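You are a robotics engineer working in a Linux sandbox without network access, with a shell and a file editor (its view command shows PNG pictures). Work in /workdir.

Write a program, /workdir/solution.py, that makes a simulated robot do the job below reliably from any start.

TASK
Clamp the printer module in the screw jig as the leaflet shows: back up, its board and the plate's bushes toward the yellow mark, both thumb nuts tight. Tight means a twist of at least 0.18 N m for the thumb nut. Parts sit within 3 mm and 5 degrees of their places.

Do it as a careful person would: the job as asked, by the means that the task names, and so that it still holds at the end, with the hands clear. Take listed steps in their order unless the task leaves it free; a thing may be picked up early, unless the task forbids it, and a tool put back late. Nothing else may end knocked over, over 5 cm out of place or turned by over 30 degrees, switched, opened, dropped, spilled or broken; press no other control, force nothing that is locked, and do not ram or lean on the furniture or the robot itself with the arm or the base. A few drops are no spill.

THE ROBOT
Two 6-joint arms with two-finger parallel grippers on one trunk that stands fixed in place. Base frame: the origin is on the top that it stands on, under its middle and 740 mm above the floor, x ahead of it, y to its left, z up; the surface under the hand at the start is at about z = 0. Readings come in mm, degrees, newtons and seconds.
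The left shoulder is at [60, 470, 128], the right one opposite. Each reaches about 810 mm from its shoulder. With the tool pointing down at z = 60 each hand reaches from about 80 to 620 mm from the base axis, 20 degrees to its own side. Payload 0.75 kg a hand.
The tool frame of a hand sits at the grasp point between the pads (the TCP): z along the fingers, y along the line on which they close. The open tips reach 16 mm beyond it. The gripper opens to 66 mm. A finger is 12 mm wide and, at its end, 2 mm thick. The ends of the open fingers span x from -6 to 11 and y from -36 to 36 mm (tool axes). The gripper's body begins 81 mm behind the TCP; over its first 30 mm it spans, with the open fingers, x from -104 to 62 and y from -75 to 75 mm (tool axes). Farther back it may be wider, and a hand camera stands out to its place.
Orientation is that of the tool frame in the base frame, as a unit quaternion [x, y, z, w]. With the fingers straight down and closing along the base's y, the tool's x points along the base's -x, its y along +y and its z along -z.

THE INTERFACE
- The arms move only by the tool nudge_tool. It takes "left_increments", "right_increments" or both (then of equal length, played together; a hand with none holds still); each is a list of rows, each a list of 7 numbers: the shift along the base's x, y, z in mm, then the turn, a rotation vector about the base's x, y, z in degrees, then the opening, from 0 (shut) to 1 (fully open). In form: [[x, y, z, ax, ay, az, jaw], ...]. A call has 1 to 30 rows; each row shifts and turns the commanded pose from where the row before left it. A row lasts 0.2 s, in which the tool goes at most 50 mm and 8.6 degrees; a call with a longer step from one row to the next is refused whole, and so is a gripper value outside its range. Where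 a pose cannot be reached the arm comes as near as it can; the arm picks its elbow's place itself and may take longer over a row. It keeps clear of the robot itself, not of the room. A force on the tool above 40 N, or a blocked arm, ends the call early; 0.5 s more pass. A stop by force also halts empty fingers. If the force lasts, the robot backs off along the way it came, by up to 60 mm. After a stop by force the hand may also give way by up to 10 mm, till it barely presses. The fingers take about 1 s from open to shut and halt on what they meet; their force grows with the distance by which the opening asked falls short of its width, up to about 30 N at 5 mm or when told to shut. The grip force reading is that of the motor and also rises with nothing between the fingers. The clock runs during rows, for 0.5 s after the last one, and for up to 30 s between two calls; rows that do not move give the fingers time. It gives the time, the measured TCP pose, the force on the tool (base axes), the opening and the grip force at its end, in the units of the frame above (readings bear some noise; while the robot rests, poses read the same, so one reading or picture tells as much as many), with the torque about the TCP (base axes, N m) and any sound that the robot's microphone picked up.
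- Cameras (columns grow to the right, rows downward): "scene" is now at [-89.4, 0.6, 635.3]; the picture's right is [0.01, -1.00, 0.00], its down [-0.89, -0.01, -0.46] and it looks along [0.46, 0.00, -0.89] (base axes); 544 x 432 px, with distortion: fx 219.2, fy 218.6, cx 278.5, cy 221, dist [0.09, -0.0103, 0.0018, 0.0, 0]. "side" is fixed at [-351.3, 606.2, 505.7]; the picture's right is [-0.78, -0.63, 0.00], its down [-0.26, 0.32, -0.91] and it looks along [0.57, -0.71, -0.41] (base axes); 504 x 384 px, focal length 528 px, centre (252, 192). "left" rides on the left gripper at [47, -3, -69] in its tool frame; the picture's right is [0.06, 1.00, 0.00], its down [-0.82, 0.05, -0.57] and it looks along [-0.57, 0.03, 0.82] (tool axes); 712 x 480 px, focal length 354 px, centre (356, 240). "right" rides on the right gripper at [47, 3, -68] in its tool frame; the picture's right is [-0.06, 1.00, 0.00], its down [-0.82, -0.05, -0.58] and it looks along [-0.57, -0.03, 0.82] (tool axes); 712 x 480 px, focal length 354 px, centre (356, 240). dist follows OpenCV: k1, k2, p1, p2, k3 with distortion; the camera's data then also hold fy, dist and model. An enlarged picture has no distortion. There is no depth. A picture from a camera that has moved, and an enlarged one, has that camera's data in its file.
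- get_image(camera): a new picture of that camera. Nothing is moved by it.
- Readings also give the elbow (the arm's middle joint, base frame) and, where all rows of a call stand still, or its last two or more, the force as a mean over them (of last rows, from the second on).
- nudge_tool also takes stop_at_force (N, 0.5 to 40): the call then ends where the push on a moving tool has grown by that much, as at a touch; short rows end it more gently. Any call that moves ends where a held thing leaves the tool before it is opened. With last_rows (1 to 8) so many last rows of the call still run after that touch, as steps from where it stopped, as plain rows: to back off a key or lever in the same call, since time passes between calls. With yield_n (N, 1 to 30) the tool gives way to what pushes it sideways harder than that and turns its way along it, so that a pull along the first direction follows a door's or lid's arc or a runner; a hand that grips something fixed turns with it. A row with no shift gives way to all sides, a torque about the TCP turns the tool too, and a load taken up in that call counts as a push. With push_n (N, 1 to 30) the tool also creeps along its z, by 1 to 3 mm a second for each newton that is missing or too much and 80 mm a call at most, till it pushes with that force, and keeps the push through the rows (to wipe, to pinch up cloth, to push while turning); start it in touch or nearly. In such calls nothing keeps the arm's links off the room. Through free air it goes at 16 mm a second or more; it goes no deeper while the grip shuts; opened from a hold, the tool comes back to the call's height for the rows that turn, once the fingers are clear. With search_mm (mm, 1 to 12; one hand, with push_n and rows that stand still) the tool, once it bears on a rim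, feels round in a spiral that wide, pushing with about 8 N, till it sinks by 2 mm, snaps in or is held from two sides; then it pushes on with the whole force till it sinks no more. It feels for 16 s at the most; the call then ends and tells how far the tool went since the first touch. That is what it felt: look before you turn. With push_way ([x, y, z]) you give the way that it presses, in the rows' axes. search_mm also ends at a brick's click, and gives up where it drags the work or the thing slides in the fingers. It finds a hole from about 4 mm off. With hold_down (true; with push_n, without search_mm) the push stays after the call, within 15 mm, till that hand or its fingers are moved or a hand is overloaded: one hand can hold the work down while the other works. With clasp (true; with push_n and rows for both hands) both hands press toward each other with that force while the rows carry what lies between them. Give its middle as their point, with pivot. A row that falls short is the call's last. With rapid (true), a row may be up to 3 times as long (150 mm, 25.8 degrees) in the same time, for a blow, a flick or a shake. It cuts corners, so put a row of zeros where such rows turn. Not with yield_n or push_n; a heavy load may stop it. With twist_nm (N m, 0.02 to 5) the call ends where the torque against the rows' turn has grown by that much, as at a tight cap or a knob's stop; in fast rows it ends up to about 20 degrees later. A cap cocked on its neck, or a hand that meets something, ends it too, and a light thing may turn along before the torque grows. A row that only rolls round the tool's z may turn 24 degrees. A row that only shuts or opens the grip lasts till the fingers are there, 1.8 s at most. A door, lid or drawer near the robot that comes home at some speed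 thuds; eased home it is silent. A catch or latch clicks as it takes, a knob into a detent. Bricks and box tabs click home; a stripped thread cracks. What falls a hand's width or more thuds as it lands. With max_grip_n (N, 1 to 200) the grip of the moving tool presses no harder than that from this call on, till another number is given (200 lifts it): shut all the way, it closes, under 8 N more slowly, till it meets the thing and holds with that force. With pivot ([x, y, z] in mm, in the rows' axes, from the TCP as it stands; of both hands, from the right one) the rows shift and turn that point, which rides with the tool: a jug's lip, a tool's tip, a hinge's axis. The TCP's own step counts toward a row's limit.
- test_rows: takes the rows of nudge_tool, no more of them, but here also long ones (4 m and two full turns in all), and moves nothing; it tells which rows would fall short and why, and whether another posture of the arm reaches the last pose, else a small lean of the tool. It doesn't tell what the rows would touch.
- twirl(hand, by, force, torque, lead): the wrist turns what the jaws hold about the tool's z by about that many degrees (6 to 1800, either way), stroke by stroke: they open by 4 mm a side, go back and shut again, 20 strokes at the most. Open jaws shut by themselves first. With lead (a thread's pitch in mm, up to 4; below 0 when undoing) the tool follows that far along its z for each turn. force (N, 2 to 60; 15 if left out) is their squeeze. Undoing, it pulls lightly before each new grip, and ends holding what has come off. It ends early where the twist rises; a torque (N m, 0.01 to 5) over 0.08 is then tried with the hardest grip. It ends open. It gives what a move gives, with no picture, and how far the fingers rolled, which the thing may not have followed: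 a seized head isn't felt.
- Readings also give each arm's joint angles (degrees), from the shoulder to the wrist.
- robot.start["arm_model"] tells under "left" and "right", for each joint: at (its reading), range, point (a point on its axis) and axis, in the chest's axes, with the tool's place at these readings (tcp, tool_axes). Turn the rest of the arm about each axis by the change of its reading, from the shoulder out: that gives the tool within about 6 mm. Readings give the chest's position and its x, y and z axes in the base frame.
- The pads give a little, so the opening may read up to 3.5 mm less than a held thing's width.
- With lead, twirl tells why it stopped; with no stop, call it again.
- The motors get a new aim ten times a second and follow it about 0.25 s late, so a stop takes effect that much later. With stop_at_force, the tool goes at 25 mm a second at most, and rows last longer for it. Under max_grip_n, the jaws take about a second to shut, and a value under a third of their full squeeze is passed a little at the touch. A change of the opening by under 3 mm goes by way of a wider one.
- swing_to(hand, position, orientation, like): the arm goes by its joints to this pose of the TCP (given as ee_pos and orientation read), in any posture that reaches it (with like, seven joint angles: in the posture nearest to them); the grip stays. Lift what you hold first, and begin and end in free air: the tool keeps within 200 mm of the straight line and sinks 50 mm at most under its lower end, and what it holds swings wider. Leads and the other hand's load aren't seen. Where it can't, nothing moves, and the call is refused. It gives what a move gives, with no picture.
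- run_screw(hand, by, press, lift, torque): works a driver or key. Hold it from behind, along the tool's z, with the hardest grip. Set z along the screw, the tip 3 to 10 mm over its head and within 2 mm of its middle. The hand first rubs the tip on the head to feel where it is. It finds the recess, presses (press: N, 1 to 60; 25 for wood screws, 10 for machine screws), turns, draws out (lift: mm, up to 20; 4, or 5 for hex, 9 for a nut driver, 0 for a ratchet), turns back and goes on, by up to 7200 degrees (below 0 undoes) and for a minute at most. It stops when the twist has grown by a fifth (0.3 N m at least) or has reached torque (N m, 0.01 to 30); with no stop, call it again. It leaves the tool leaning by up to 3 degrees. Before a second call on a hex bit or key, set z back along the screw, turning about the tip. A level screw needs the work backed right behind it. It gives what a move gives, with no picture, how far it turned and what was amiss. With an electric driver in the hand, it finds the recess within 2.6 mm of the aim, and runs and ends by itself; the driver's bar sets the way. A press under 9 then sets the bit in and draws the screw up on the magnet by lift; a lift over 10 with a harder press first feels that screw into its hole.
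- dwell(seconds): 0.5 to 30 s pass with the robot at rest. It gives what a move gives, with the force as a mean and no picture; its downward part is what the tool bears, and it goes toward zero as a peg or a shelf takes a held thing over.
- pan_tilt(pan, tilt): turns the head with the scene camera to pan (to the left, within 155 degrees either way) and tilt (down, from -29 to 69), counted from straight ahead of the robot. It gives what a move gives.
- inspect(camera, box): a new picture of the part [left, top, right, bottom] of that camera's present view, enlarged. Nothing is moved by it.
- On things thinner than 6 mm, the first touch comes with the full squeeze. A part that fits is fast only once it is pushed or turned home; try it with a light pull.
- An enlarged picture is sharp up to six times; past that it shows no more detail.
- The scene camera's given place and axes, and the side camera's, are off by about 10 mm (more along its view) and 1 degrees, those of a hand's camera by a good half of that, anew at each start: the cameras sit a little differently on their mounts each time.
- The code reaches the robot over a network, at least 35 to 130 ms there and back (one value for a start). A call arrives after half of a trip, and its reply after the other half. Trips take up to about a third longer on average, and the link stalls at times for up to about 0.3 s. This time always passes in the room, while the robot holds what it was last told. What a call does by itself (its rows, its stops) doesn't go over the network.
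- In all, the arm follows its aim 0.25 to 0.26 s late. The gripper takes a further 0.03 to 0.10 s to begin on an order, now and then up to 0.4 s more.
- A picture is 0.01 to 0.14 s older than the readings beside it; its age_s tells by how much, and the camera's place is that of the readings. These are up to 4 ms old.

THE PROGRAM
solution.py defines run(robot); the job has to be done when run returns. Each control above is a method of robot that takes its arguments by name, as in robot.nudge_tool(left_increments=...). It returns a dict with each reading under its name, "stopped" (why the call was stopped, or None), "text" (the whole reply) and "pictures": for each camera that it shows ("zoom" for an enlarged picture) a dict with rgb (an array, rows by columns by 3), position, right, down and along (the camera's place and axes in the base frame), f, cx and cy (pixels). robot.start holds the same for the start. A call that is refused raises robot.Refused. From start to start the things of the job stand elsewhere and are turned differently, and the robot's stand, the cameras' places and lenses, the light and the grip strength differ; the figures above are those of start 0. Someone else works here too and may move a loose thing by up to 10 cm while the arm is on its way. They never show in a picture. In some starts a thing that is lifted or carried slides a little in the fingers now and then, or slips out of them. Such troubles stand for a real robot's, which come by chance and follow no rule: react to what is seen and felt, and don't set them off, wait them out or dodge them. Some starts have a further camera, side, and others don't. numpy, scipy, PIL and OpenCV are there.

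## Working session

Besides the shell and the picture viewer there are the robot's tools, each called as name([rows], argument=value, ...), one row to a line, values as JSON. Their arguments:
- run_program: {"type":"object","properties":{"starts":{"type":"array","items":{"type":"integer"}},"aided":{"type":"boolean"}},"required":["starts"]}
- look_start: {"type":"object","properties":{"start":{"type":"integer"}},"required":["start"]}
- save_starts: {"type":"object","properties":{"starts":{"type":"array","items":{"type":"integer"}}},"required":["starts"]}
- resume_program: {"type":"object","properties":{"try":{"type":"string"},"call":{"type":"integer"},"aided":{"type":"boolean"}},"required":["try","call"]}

Start 0 reads:
t: 0.0
left_ee_pos: [323.3, 143.7, 236.0]
left_orientation: [0.001, 1.0, 0.005, -0.004]
left_contact_force: [-0.1, 0.6, -0.7]
left_torque: [-0.01, -0.07, 0.01]
left_grip_width: 66.1
left_finger_force: 0.1
left_joint angles: [51.1, 12.6, 0.0, 72.1, 0.1, 96.1, 50.9]
left_elbow: [138.5, 373.1, 407.2]
right_ee_pos: [337.0, -108.9, 235.2]
right_orientation: [-0.002, 1.0, -0.005, -0.003]
right_contact_force: [0.0, -0.6, -0.6]
right_torque: [0.01, -0.05, -0.03]
right_grip_width: 66.3
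right_finger_force: 0.0
right_joint angles: [52.6, 20.5, 0.0, 60.5, -0.1, 99.7, 52.4]
right_elbow: [156.8, -344.0, 388.5]
chest position: [0.0, 0.1, 128.1]
chest axes: [[1.0, 0.0004, 0.0], [-0.0004, 1.0, 0.0], [0.0, 0.0, 1.0]]
head pan, tilt: [0.6, 62.5]
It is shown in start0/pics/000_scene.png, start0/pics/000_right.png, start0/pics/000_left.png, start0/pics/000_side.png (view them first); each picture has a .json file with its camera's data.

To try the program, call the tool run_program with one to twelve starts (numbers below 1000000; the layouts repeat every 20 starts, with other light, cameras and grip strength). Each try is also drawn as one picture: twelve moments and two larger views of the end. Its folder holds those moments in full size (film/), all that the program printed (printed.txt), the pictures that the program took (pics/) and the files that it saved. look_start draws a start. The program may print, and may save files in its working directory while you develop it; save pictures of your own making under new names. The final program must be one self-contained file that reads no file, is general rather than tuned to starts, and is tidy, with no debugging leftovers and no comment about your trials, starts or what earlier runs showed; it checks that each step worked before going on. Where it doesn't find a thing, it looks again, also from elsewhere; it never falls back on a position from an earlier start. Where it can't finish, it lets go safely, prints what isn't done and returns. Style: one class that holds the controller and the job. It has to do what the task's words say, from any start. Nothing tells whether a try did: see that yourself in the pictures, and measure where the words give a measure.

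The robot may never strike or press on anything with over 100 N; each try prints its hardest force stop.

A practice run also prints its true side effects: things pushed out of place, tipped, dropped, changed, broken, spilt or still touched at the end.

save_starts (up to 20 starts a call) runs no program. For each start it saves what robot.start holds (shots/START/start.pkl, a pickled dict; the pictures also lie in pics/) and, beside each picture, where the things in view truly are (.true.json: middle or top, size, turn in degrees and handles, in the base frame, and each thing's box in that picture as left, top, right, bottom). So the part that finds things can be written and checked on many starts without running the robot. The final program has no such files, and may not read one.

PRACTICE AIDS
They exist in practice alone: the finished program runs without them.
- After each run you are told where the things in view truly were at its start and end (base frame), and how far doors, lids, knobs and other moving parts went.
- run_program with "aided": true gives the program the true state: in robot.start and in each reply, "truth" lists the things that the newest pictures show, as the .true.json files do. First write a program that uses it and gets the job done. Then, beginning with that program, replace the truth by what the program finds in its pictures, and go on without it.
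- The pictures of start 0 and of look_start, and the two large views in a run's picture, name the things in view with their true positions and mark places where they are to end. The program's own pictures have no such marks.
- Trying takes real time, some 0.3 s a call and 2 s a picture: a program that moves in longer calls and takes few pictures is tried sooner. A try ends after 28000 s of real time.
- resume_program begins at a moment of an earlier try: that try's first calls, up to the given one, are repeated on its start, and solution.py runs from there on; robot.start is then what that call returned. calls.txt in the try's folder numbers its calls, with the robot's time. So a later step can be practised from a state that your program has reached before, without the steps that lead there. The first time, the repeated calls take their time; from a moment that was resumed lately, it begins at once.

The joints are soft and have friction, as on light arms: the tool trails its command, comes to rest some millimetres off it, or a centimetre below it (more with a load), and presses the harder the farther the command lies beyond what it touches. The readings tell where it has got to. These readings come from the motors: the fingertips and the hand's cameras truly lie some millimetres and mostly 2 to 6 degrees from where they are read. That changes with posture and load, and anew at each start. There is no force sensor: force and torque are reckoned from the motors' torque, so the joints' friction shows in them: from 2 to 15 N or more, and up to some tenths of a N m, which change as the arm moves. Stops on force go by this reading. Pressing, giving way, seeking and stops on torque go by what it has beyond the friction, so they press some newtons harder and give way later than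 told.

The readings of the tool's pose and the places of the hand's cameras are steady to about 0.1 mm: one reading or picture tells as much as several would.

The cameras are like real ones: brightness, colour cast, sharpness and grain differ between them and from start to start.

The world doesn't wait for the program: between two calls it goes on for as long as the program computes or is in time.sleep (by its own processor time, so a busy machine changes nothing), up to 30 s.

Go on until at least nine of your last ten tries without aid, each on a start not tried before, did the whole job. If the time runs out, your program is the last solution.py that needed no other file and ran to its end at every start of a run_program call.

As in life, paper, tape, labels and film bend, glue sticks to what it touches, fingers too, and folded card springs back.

```bash
cd /workdir; ls -laR . | head -50; nproc; free -g; python3 -c "import cv2, scipy, numpy; print(cv2.__version__, scipy.__version__, numpy.__version__)"; pip list 2>/dev/null
```

```text
.:
total 16
drwxr-xr-x  4 agent agent 4096 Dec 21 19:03 .
drwxr-xr-x 22 root  root  4096 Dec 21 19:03 ..
drwxr-xr-x  2 agent agent 4096 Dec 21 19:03 pics
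drwxr-xr-x  3 agent agent 4096 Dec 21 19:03 start0

./pics:
total 8
drwxr-xr-x 2 agent agent 4096 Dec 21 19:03 .
drwxr-xr-x 4 agent agent 4096 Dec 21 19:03 ..

./start0:
total 12
drwxr-xr-x 3 agent agent 4096 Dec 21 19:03 .
drwxr-xr-x 4 agent agent 4096 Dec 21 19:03 ..
drwxr-xr-x 2 agent agent 4096 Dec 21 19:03 pics

./start0/pics:
total 1396
drwxr-xr-x 2 agent agent   4096 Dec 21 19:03 .
drwxr-xr-x 3 agent agent   4096 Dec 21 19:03 ..
-rw-r--r-- 1 agent agent    195 Jan  1  1970 000_left.json
-rw-r--r-- 1 agent agent 405293 Jan  1  1970 000_left.png
-rw-r--r-- 1 agent agent    197 Jan  1  1970 000_right.json
-rw-r--r-- 1 agent agent 409254 Jan  1  1970 000_right.png
-rw-r--r-- 1 agent agent    266 Jan  1  1970 000_scene.json
-rw-r--r-- 1 agent agent 308329 Jan  1  1970 000_scene.png
-rw-r--r-- 1 agent agent    196 Jan  1  1970 000_side.json
-rw-r--r-- 1 agent agent 276280 Jan  1  1970 000_side.png
2
               total        used        free      shared  buff/cache   available
Mem:               3           0           3           0           0           3
Swap:              0           0           0
4.12.0 1.16.1 2.3.5
```

View /workdir/start0/pics/000_scene.png

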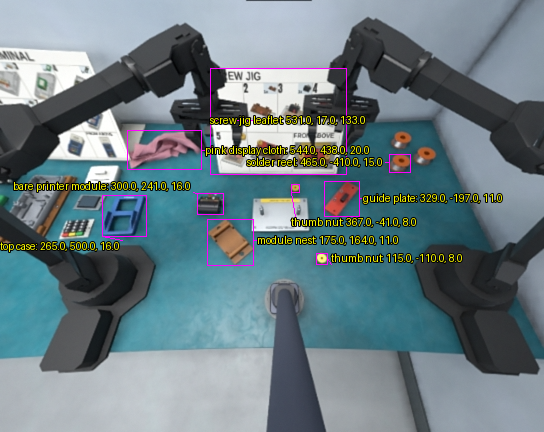

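View /workdir/start0/pics/000_right.png

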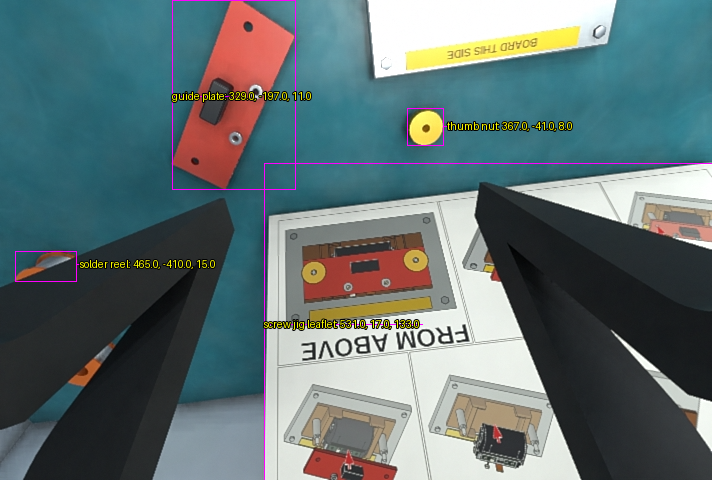

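View /workdir/start0/pics/000_left.png

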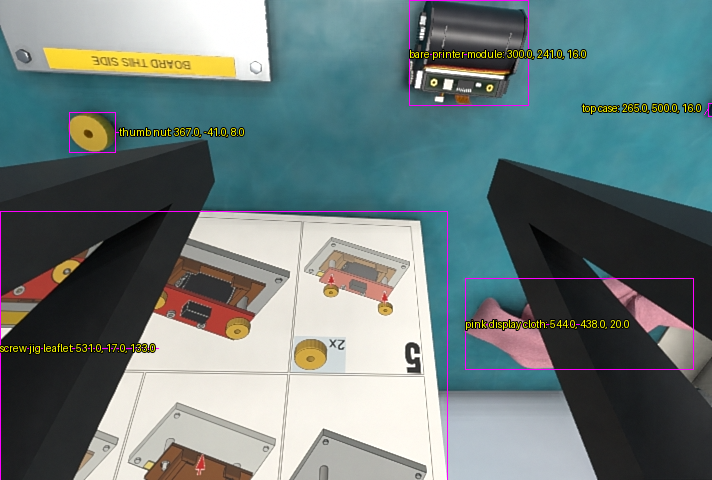

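View /workdir/start0/pics/000_side.png

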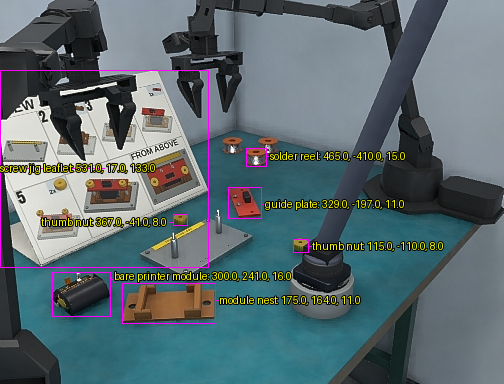

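save_starts(starts=[0,1,2,3,4,5,6,7,8,9,10,11,12,13,14,15,16,17,18,19])

```text
shots/0: start.pkl, pics/000_scene.true.json, pics/000_right.true.json, pics/000_left.true.json, pics/000_side.true.json
shots/1: start.pkl, pics/000_scene.true.json, pics/000_right.true.json, pics/000_left.true.json, pics/000_side.true.json
shots/2: start.pkl, pics/000_scene.true.json, pics/000_right.true.json, pics/000_left.true.json, pics/000_side.true.json
shots/3: start.pkl, pics/000_scene.true.json, pics/000_right.true.json, pics/000_left.true.json, pics/000_side.true.json
shots/4: start.pkl, pics/000_scene.true.json, pics/000_right.true.json, pics/000_left.true.json, pics/000_side.true.json
shots/5: start.pkl, pics/000_scene.true.json, pics/000_right.true.json, pics/000_left.true.json, pics/000_side.true.json
shots/6: start.pkl, pics/000_scene.true.json, pics/000_right.true.json, pics/000_left.true.json, pics/000_side.true.json
shots/7: start.pkl, pics/000_scene.true.json, pics/000_right.true.json, pics/000_left.true.json, pics/000_side.true.json
shots/8: start.pkl, pics/000_scene.true.json, pics/000_right.true.json, pics/000_left.true.json, pics/000_side.true.json
shots/9: start.pkl, pics/000_scene.true.json, pics/000_right.true.json, pics/000_left.true.json, pics/000_side.true.json
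shots/10: start.pkl, pics/000_scene.true.json, pics/000_right.true.json, pics/000_left.true.json, pics/000_side.true.json
shots/11: start.pkl, pics/000_scene.true.json, pics/000_right.true.json, pics/000_left.true.json, pics/000_side.true.json
shots/12: start.pkl, pics/000_scene.true.json, pics/000_right.true.json, pics/000_left.true.json, pics/000_side.true.json
shots/13: start.pkl, pics/000_scene.true.json, pics/000_right.true.json, pics/000_left.true.json, pics/000_side.true.json
shots/14: start.pkl, pics/000_scene.true.json, pics/000_right.true.json, pics/000_left.true.json, pics/000_side.true.json
shots/15: start.pkl, pics/000_scene.true.json, pics/000_right.true.json, pics/000_left.true.json, pics/000_side.true.json
shots/16: start.pkl, pics/000_scene.true.json, pics/000_right.true.json, pics/000_left.true.json, pics/000_side.true.json
shots/17: start.pkl, pics/000_scene.true.json, pics/000_right.true.json, pics/000_left.true.json, pics/000_side.true.json
shots/18: start.pkl, pics/000_scene.true.json, pics/000_right.true.json, pics/000_left.true.json, pics/000_side.true.json
shots/19: start.pkl, pics/000_scene.true.json, pics/000_right.true.json, pics/000_left.true.json, pics/000_side.true.json
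```

```bash
cd /workdir; cat start0/pics/*.json; ls -R shots | head -40; python3 -m pip list 2>/dev/null; python3 --version; which gcc g++ cc
```

```text
{"position": [277.9, 138.8, 304.7], "right": [-0.0574, 0.9983, 0.0087], "down": [0.8224, 0.0422, 0.5674], "along": [0.5661, 0.0398, -0.8234], "f": 353.7, "cx": 356.0, "cy": 240.0, "age_s": 0.092}{"position": [289.6, -105.8, 304.3], "right": [0.0575, 0.9983, -0.011], "down": [0.8201, -0.0409, 0.5708], "along": [0.5693, -0.0419, -0.8211], "f": 353.7, "cx": 356.0, "cy": 240.0, "age_s": 0.074}{"position": [-89.4, 0.6, 635.3], "right": [0.0102, -0.9999, 0.0], "down": [-0.8873, -0.0091, -0.4611], "along": [0.4611, 0.0047, -0.8873], "f": 219.2, "cx": 278.5, "cy": 221.0, "fy": 218.6, "dist": [0.09, -0.0103, 0.0018, 0.0, 0], "model": "radial", "age_s": 0.087}{"position": [-351.3, 606.2, 505.7], "right": [-0.7775, -0.6289, 0.0], "down": [-0.259, 0.3202, -0.9113], "along": [0.5731, -0.7085, -0.4118], "f": 527.5, "cx": 252.0, "cy": 192.0, "age_s": 0.083}shots:
0
1
10
11
12
13
14
15
16
17
18
19
2
3
4
5
6
7
8
9

shots/0:
pics
start.pkl

shots/0/pics:
000_left.json
000_left.png
000_left.true.json
000_right.json
000_right.png
000_right.true.json
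000_scene.json
000_scene.png
000_scene.true.json
000_side.json
000_side.png
000_side.true.json

Python 3.13.15which: no gcc in (/usr/local/sbin:/usr/local/bin:/usr/sbin:/usr/bin:/sbin:/bin)
which: no g++ in (/usr/local/sbin:/usr/local/bin:/usr/sbin:/usr/bin:/sbin:/bin)
which: no cc in (/usr/local/sbin:/usr/local/bin:/usr/sbin:/usr/bin:/sbin:/bin)
```

```bash
cd /workdir; for c in scene left right side; do echo $c; cat shots/0/pics/000_$c.true.json; echo; done; python3 -c "
import pickle,pprint
d=pickle.load(open('shots/0/start.pkl','rb'))
for k,v in d.items():
    if k=='pictures':
        for c,p in v.items(): print(c,{a:(b if a!='rgb' else b.shape) for a,b in p.items()})
    else: print(k,':',v)
"
```

```text
scene
{"time_s": 0.0, "things": [{"name": "module nest", "centre": [175.0, 164.0, 11.0], "size": [140.0, 70.0, 21.0], "yaw": -137.0, "tilt": 0, "foot_top_z": [0.0, 21.0], "box": [207, 219, 253, 265]}, {"name": "bare printer module", "centre": [300.0, 241.0, 16.0], "size": [71.0, 62.0, 32.0], "yaw": 87.0, "tilt": 180, "foot_top_z": [0.0, 32.0], "box": [197, 193, 223, 214]}, {"name": "guide plate", "centre": [329.0, -197.0, 11.0], "size": [140.0, 47.0, 22.0], "yaw": -39.0, "tilt": 0, "foot_top_z": [0.0, 22.0], "box": [324, 181, 359, 216]}, {"name": "thumb nut", "centre": [115.0, -110.0, 8.0], "size": [28.0, 28.0, 16.0], "yaw": 167.0, "tilt": 0, "foot_top_z": [0.0, 16.0], "box": [316, 253, 327, 264]}, {"name": "thumb nut", "centre": [367.0, -41.0, 8.0], "size": [28.0, 28.0, 16.0], "yaw": 12.0, "tilt": 0, "foot_top_z": [0.0, 16.0], "box": [291, 184, 299, 192]}, {"name": "screw jig leaflet", "centre": [531.0, 17.0, 133.0], "size": [420.0, 193.0, 265.0], "yaw": -91.0, "tilt": 0, "foot_top_z": [0.0, 265.0], "box": [210, 68, 346, 174]}, {"name": "solder reel", "centre":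 [465.0, -410.0, 15.0], "size": [54.0, 54.0, 29.0], "yaw": 130.0, "tilt": 0, "foot_top_z": [0.0, 29.0], "box": [389, 154, 410, 172]}, {"name": "top case", "centre": [265.0, 500.0, 16.0], "size": [86.0, 139.0, 32.0], "yaw": -88.0, "tilt": 0, "foot_top_z": [0.0, 32.0], "box": [102, 195, 146, 236]}, {"name": "pink display cloth", "centre": [544.0, 438.0, 20.0], "corners": [[456.0, 539.0, 6.0], [552.0, 313.0, 1.0], [585.0, 303.0, 1.0], [543.0, 542.0, 15.0]], "top_z": 72.0, "box": [127, 130, 201, 169]}]}
left
{"time_s": 0.0, "things": [{"name": "module nest", "centre": [175.0, 164.0, 11.0], "size": [140.0, 70.0, 21.0], "yaw": -137.0, "tilt": 0, "foot_top_z": [0.0, 21.0]}, {"name": "bare printer module", "centre": [300.0, 241.0, 16.0], "size": [71.0, 62.0, 32.0], "yaw": 87.0, "tilt": 180, "foot_top_z": [0.0, 32.0], "box": [409, 0, 528, 105]}, {"name": "guide plate", "centre": [329.0, -197.0, 11.0], "size": [140.0, 47.0, 22.0], "yaw": -39.0, "tilt": 0, "foot_top_z": [0.0, 22.0]}, {"name": "thumb nut", "centre": [115.0, -110.0, 8.0], "size": [28.0, 28.0, 16.0], "yaw": 167.0, "tilt": 0, "foot_top_z": [0.0, 16.0]}, {"name": "thumb nut", "centre": [367.0, -41.0, 8.0], "size": [28.0, 28.0, 16.0], "yaw": 12.0, "tilt": 0, "foot_top_z": [0.0, 16.0], "box": [69, 112, 115, 152]}, {"name": "screw jig leaflet", "centre": [531.0, 17.0, 133.0], "size": [420.0, 193.0, 265.0], "yaw": -91.0, "tilt": 0, "foot_top_z": [0.0, 265.0], "box": [0, 211, 447, 480]}, {"name": "solder reel", "centre": [465.0, -410.0, 15.0], "size": [54.0, 54.0, 29.0], "yaw": 130.0, "tilt": 0, "foot_top_z": [0.0, 29.0]}, {"name": "top case", "centre": [265.0, 500.0, 16.0], "size": [86.0, 139.0, 32.0], "yaw": -88.0, "tilt": 0, "foot_top_z": [0.0, 32.0], "box": [708, 103, 712, 116]}, {"name": "pink display cloth", "centre":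 [544.0, 438.0, 20.0], "corners": [[456.0, 539.0, 6.0], [552.0, 313.0, 1.0], [585.0, 303.0, 1.0], [543.0, 542.0, 15.0]], "top_z": 72.0, "box": [465, 278, 693, 369]}]}
right
{"time_s": 0.0, "things": [{"name": "module nest", "centre": [175.0, 164.0, 11.0], "size": [140.0, 70.0, 21.0], "yaw": -137.0, "tilt": 0, "foot_top_z": [0.0, 21.0]}, {"name": "bare printer module", "centre": [300.0, 241.0, 16.0], "size": [71.0, 62.0, 32.0], "yaw": 87.0, "tilt": 180, "foot_top_z": [0.0, 32.0]}, {"name": "guide plate", "centre": [329.0, -197.0, 11.0], "size": [140.0, 47.0, 22.0], "yaw": -39.0, "tilt": 0, "foot_top_z": [0.0, 22.0], "box": [172, 0, 295, 189]}, {"name": "thumb nut", "centre": [115.0, -110.0, 8.0], "size": [28.0, 28.0, 16.0], "yaw": 167.0, "tilt": 0, "foot_top_z": [0.0, 16.0]}, {"name": "thumb nut", "centre": [367.0, -41.0, 8.0], "size": [28.0, 28.0, 16.0], "yaw": 12.0, "tilt": 0, "foot_top_z": [0.0, 16.0], "box": [407, 108, 443, 145]}, {"name": "screw jig leaflet", "centre": [531.0, 17.0, 133.0], "size": [420.0, 193.0, 265.0], "yaw": -91.0, "tilt": 0, "foot_top_z": [0.0, 265.0], "box": [264, 163, 712, 480]}, {"name": "solder reel", "centre": [465.0, -410.0, 15.0], "size": [54.0, 54.0, 29.0], "yaw": 130.0, "tilt": 0, "foot_top_z": [0.0, 29.0], "box": [15, 251, 76, 281]}, {"name": "top case", "centre": [265.0, 500.0, 16.0], "size": [86.0, 139.0, 32.0], "yaw": -88.0, "tilt": 0, "foot_top_z": [0.0, 32.0]}, {"name": "pink display cloth", "centre": [544.0, 438.0, 20.0], "corners": [[456.0, 539.0, 6.0], [552.0, 313.0, 1.0], [585.0, 303.0, 1.0], [543.0, 542.0, 15.0]], "top_z": 72.0}]}
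side
{"time_s": 0.0, "things": [{"name": "module nest", "centre": [175.0, 164.0, 11.0], "size": [140.0, 70.0, 21.0], "yaw": -137.0, "tilt": 0, "foot_top_z": [0.0, 21.0], "box": [122, 283, 215, 323]}, {"name": "bare printer module", "centre": [300.0, 241.0, 16.0], "size": [71.0, 62.0, 32.0], "yaw": 87.0, "tilt": 180, "foot_top_z": [0.0, 32.0], "box": [52, 272, 110, 316]}, {"name": "guide plate", "centre": [329.0, -197.0, 11.0], "size": [140.0, 47.0, 22.0], "yaw": -39.0, "tilt": 0, "foot_top_z": [0.0, 22.0], "box": [228, 187, 261, 218]}, {"name": "thumb nut", "centre": [115.0, -110.0, 8.0], "size": [28.0, 28.0, 16.0], "yaw": 167.0, "tilt": 0, "foot_top_z": [0.0, 16.0], "box": [293, 239, 308, 252]}, {"name": "thumb nut", "centre": [367.0, -41.0, 8.0], "size": [28.0, 28.0, 16.0], "yaw": 12.0, "tilt": 0, "foot_top_z": [0.0, 16.0], "box": [173, 214, 187, 225]}, {"name": "screw jig leaflet", "centre": [531.0, 17.0, 133.0], "size": [420.0, 193.0, 265.0], "yaw": -91.0, "tilt": 0, "foot_top_z": [0.0, 265.0], "box": [0, 70, 208, 267]}, {"name": "solder reel", "centre": [465.0, -410.0, 15.0], "size": [54.0, 54.0, 29.0], "yaw": 130.0, "tilt": 0, "foot_top_z": [0.0, 29.0], "box": [246, 148, 266, 166]}, {"name": "top case", "centre": [265.0, 500.0, 16.0], "size": [86.0, 139.0, 32.0], "yaw": -88.0, "tilt": 0, "foot_top_z": [0.0, 32.0]}, {"name": "pink display cloth", "centre": [544.0, 438.0, 20.0], "corners": [[456.0, 539.0, 6.0], [552.0, 313.0, 1.0], [585.0, 303.0, 1.0], [543.0, 542.0, 15.0]], "top_z": 72.0}]}
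stopped : None
text : t: 0.0
left_ee_pos: [323.3, 143.7, 236.0]
left_orientation: [0.001, 1.0, 0.005, -0.004]
left_contact_force: [-0.1, 0.6, -0.7]
left_torque: [-0.01, -0.07, 0.01]
left_grip_width: 66.1
left_finger_force: 0.1
left_joint angles: [51.1, 12.6, 0.0, 72.1, 0.1, 96.1, 50.9]
left_elbow: [138.5, 373.1, 407.2]
right_ee_pos: [337.0, -108.9, 235.2]
right_orientation: [-0.002, 1.0, -0.005, -0.003]
right_contact_force: [0.0, -0.6, -0.6]
right_torque: [0.01, -0.05, -0.03]
right_grip_width: 66.3
right_finger_force: 0.0
right_joint angles: [52.6, 20.5, 0.0, 60.5, -0.1, 99.7, 52.4]
right_elbow: [156.8, -344.0, 388.5]
chest position: [0.0, 0.1, 128.1]
chest axes: [[1.0, 0.0004, 0.0], [-0.0004, 1.0, 0.0], [0.0, 0.0, 1.0]]
head pan, tilt: [0.6, 62.5]
t : 0.0
left_ee_pos : [323.3, 143.7, 236.0]
left_orientation : [0.001, 1.0, 0.005, -0.004]
left_contact_force : [-0.1, 0.6, -0.7]
left_torque : [-0.01, -0.07, 0.01]
left_grip_width : 66.1
left_finger_force : 0.1
left_joint angles : [51.1, 12.6, 0.0, 72.1, 0.1, 96.1, 50.9]
left_elbow : [138.5, 373.1, 407.2]
right_ee_pos : [337.0, -108.9, 235.2]
right_orientation : [-0.002, 1.0, -0.005, -0.003]
right_contact_force : [0.0, -0.6, -0.6]
right_torque : [0.01, -0.05, -0.03]
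right_grip_width : 66.3
right_finger_force : 0.0
right_joint angles : [52.6, 20.5, 0.0, 60.5, -0.1, 99.7, 52.4]
right_elbow : [156.8, -344.0, 388.5]
chest position : [0.0, 0.1, 128.1]
chest axes : [[1.0, 0.0004, 0.0], [-0.0004, 1.0, 0.0], [0.0, 0.0, 1.0]]
head pan, tilt : [0.6, 62.5]
scene {'position': array([-8.940e+01,  6.000e-01,  6.353e+02]), 'right': array([ 0.0102, -0.9999,  0.    ]), 'down': array([-0.8873, -0.0091, -0.4611]), 'along': array([ 0.4611,  0.0047, -0.8873]), 'f': 219.2, 'cx': 278.5, 'cy': 221.0, 'fy': 218.6, 'dist': array([ 0.09  , -0.0103,  0.0018,  0.    ,  0.    ]), 'model': 'radial', 'age_s': 0.087, 'rgb': (432, 544, 3)}
right {'position': array([ 289.6, -105.8,  304.3]), 'right': array([ 0.0575,  0.9983, -0.011 ]), 'down': array([ 0.8201, -0.0409,  0.5708]), 'along': array([ 0.5693, -0.0419, -0.8211]), 'f': 353.7, 'cx': 356.0, 'cy': 240.0, 'age_s': 0.074, 'rgb': (480, 712, 3)}
left {'position': array([277.9, 138.8, 304.7]), 'right': array([-0.0574,  0.9983,  0.0087]), 'down': array([0.8224, 0.0422, 0.5674]), 'along': array([ 0.5661,  0.0398, -0.8234]), 'f': 353.7, 'cx': 356.0, 'cy': 240.0, 'age_s': 0.092, 'rgb': (480, 712, 3)}
side {'position': array([-351.3,  606.2,  505.7]), 'right': array([-0.7775, -0.6289,  0.    ]), 'down': array([-0.259 ,  0.3202, -0.9113]), 'along': array([ 0.5731, -0.7085, -0.4118]), 'f': 527.5, 'cx': 252.0, 'cy': 192.0, 'age_s': 0.083, 'rgb': (384, 504, 3)}
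arm_model : {'left': {'at': [51.07, 12.59, 0.0, 72.09, 0.1, 96.07, 50.92], 'range': [[-175.0, 175.0], [-104.0, 70.0], [0.0, 0.0], [2.0, 178.0], [-175.0, 175.0], [-105.0, 126.0], [-175.0, 175.0]], 'point': [[60.0, 470.0, -48.0], [60.0, 470.0, 0.0], [60.0, 470.0, 0.0], [137.6, 373.9, 279.8], [262.7, 219.0, 298.4], [325.3, 141.5, 307.7], [324.3, 142.5, 202.9]], 'axis': [[0.0, 0.0, -1.0], [0.778, 0.6283, 0.0], [0.0, 0.0, 0.0], [0.778, 0.6283, 0.0], [-0.6256, 0.7746, -0.0927], [0.7781, 0.6282, -0.0018], [0.0096, -0.009, 0.9999]], 'slides': [False, False, False, False, False, False, False], 'tcp': [323.5, 143.3, 107.9], 'tool_axes': [[-1.0, 0.0021, 0.0088], [0.0022, 1.0, 0.009], [-0.0088, 0.009, -0.9999]]}, 'right': {'at': [52.57, 20.53, 0.0, 60.47, -0.1, 99.65, 52.36], 'range': [[-175.0, 175.0], [-104.0, 70.0], [0.0, 0.0], [2.0, 178.0], [-175.0, 175.0], [-105.0, 126.0], [-175.0, 175.0]], 'point': [[60.0, -470.0, -48.0], [60.0, -470.0, 0.0], [60.0, -470.0, 0.0], [157.9, -342.2, 260.1], [277.9, -185.3, 291.4], [338.0, -106.9, 307.0], [337.4, -108.0, 202.3]], 'axis': [[0.0, 0.0, 1.0], [-0.794, 0.6079, 0.0], [0.0, 0.0, 0.0], [-0.794, 0.6079, 0.0], [0.6004, 0.7843, 0.1565], [-0.7939, 0.6081, -0.0017], [-0.0055, -0.0101, -0.9999]], 'slides': [False, False, False, False, False, False, False], 'tcp': [336.9, -108.9, 107.3], 'tool_axes': [[-1.0, -0.0024, 0.0047], [-0.0025, 0.9999, -0.01], [-0.0047, -0.0101, -0.9999]]}}
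```

```bash
cd /workdir; mkdir -p w; python3 -c "
import cv2,numpy as np
ims=[cv2.imread(f'shots/{i}/pics/000_scene.png') for i in range(20)]
print([i.shape for i in ims])
ims=[cv2.resize(i[40:330,90:470],None,fx=1.3,fy=1.3,interpolation=cv2.INTER_CUBIC) for i in ims]
cv2.imwrite('w/m1.png',np.vstack([np.hstack(ims[r*4:r*4+4]) for r in range(5)]))
"
```

```text
[(432, 544, 3), (432, 544, 3), (432, 544, 3), (432, 544, 3), (432, 544, 3), (432, 544, 3), (432, 544, 3), (432, 544, 3), (432, 544, 3), (432, 544, 3), (432, 544, 3), (432, 544, 3), (432, 544, 3), (432, 544, 3), (432, 544, 3), (432, 544, 3), (432, 544, 3), (432, 544, 3), (432, 544, 3), (432, 544, 3)]
```

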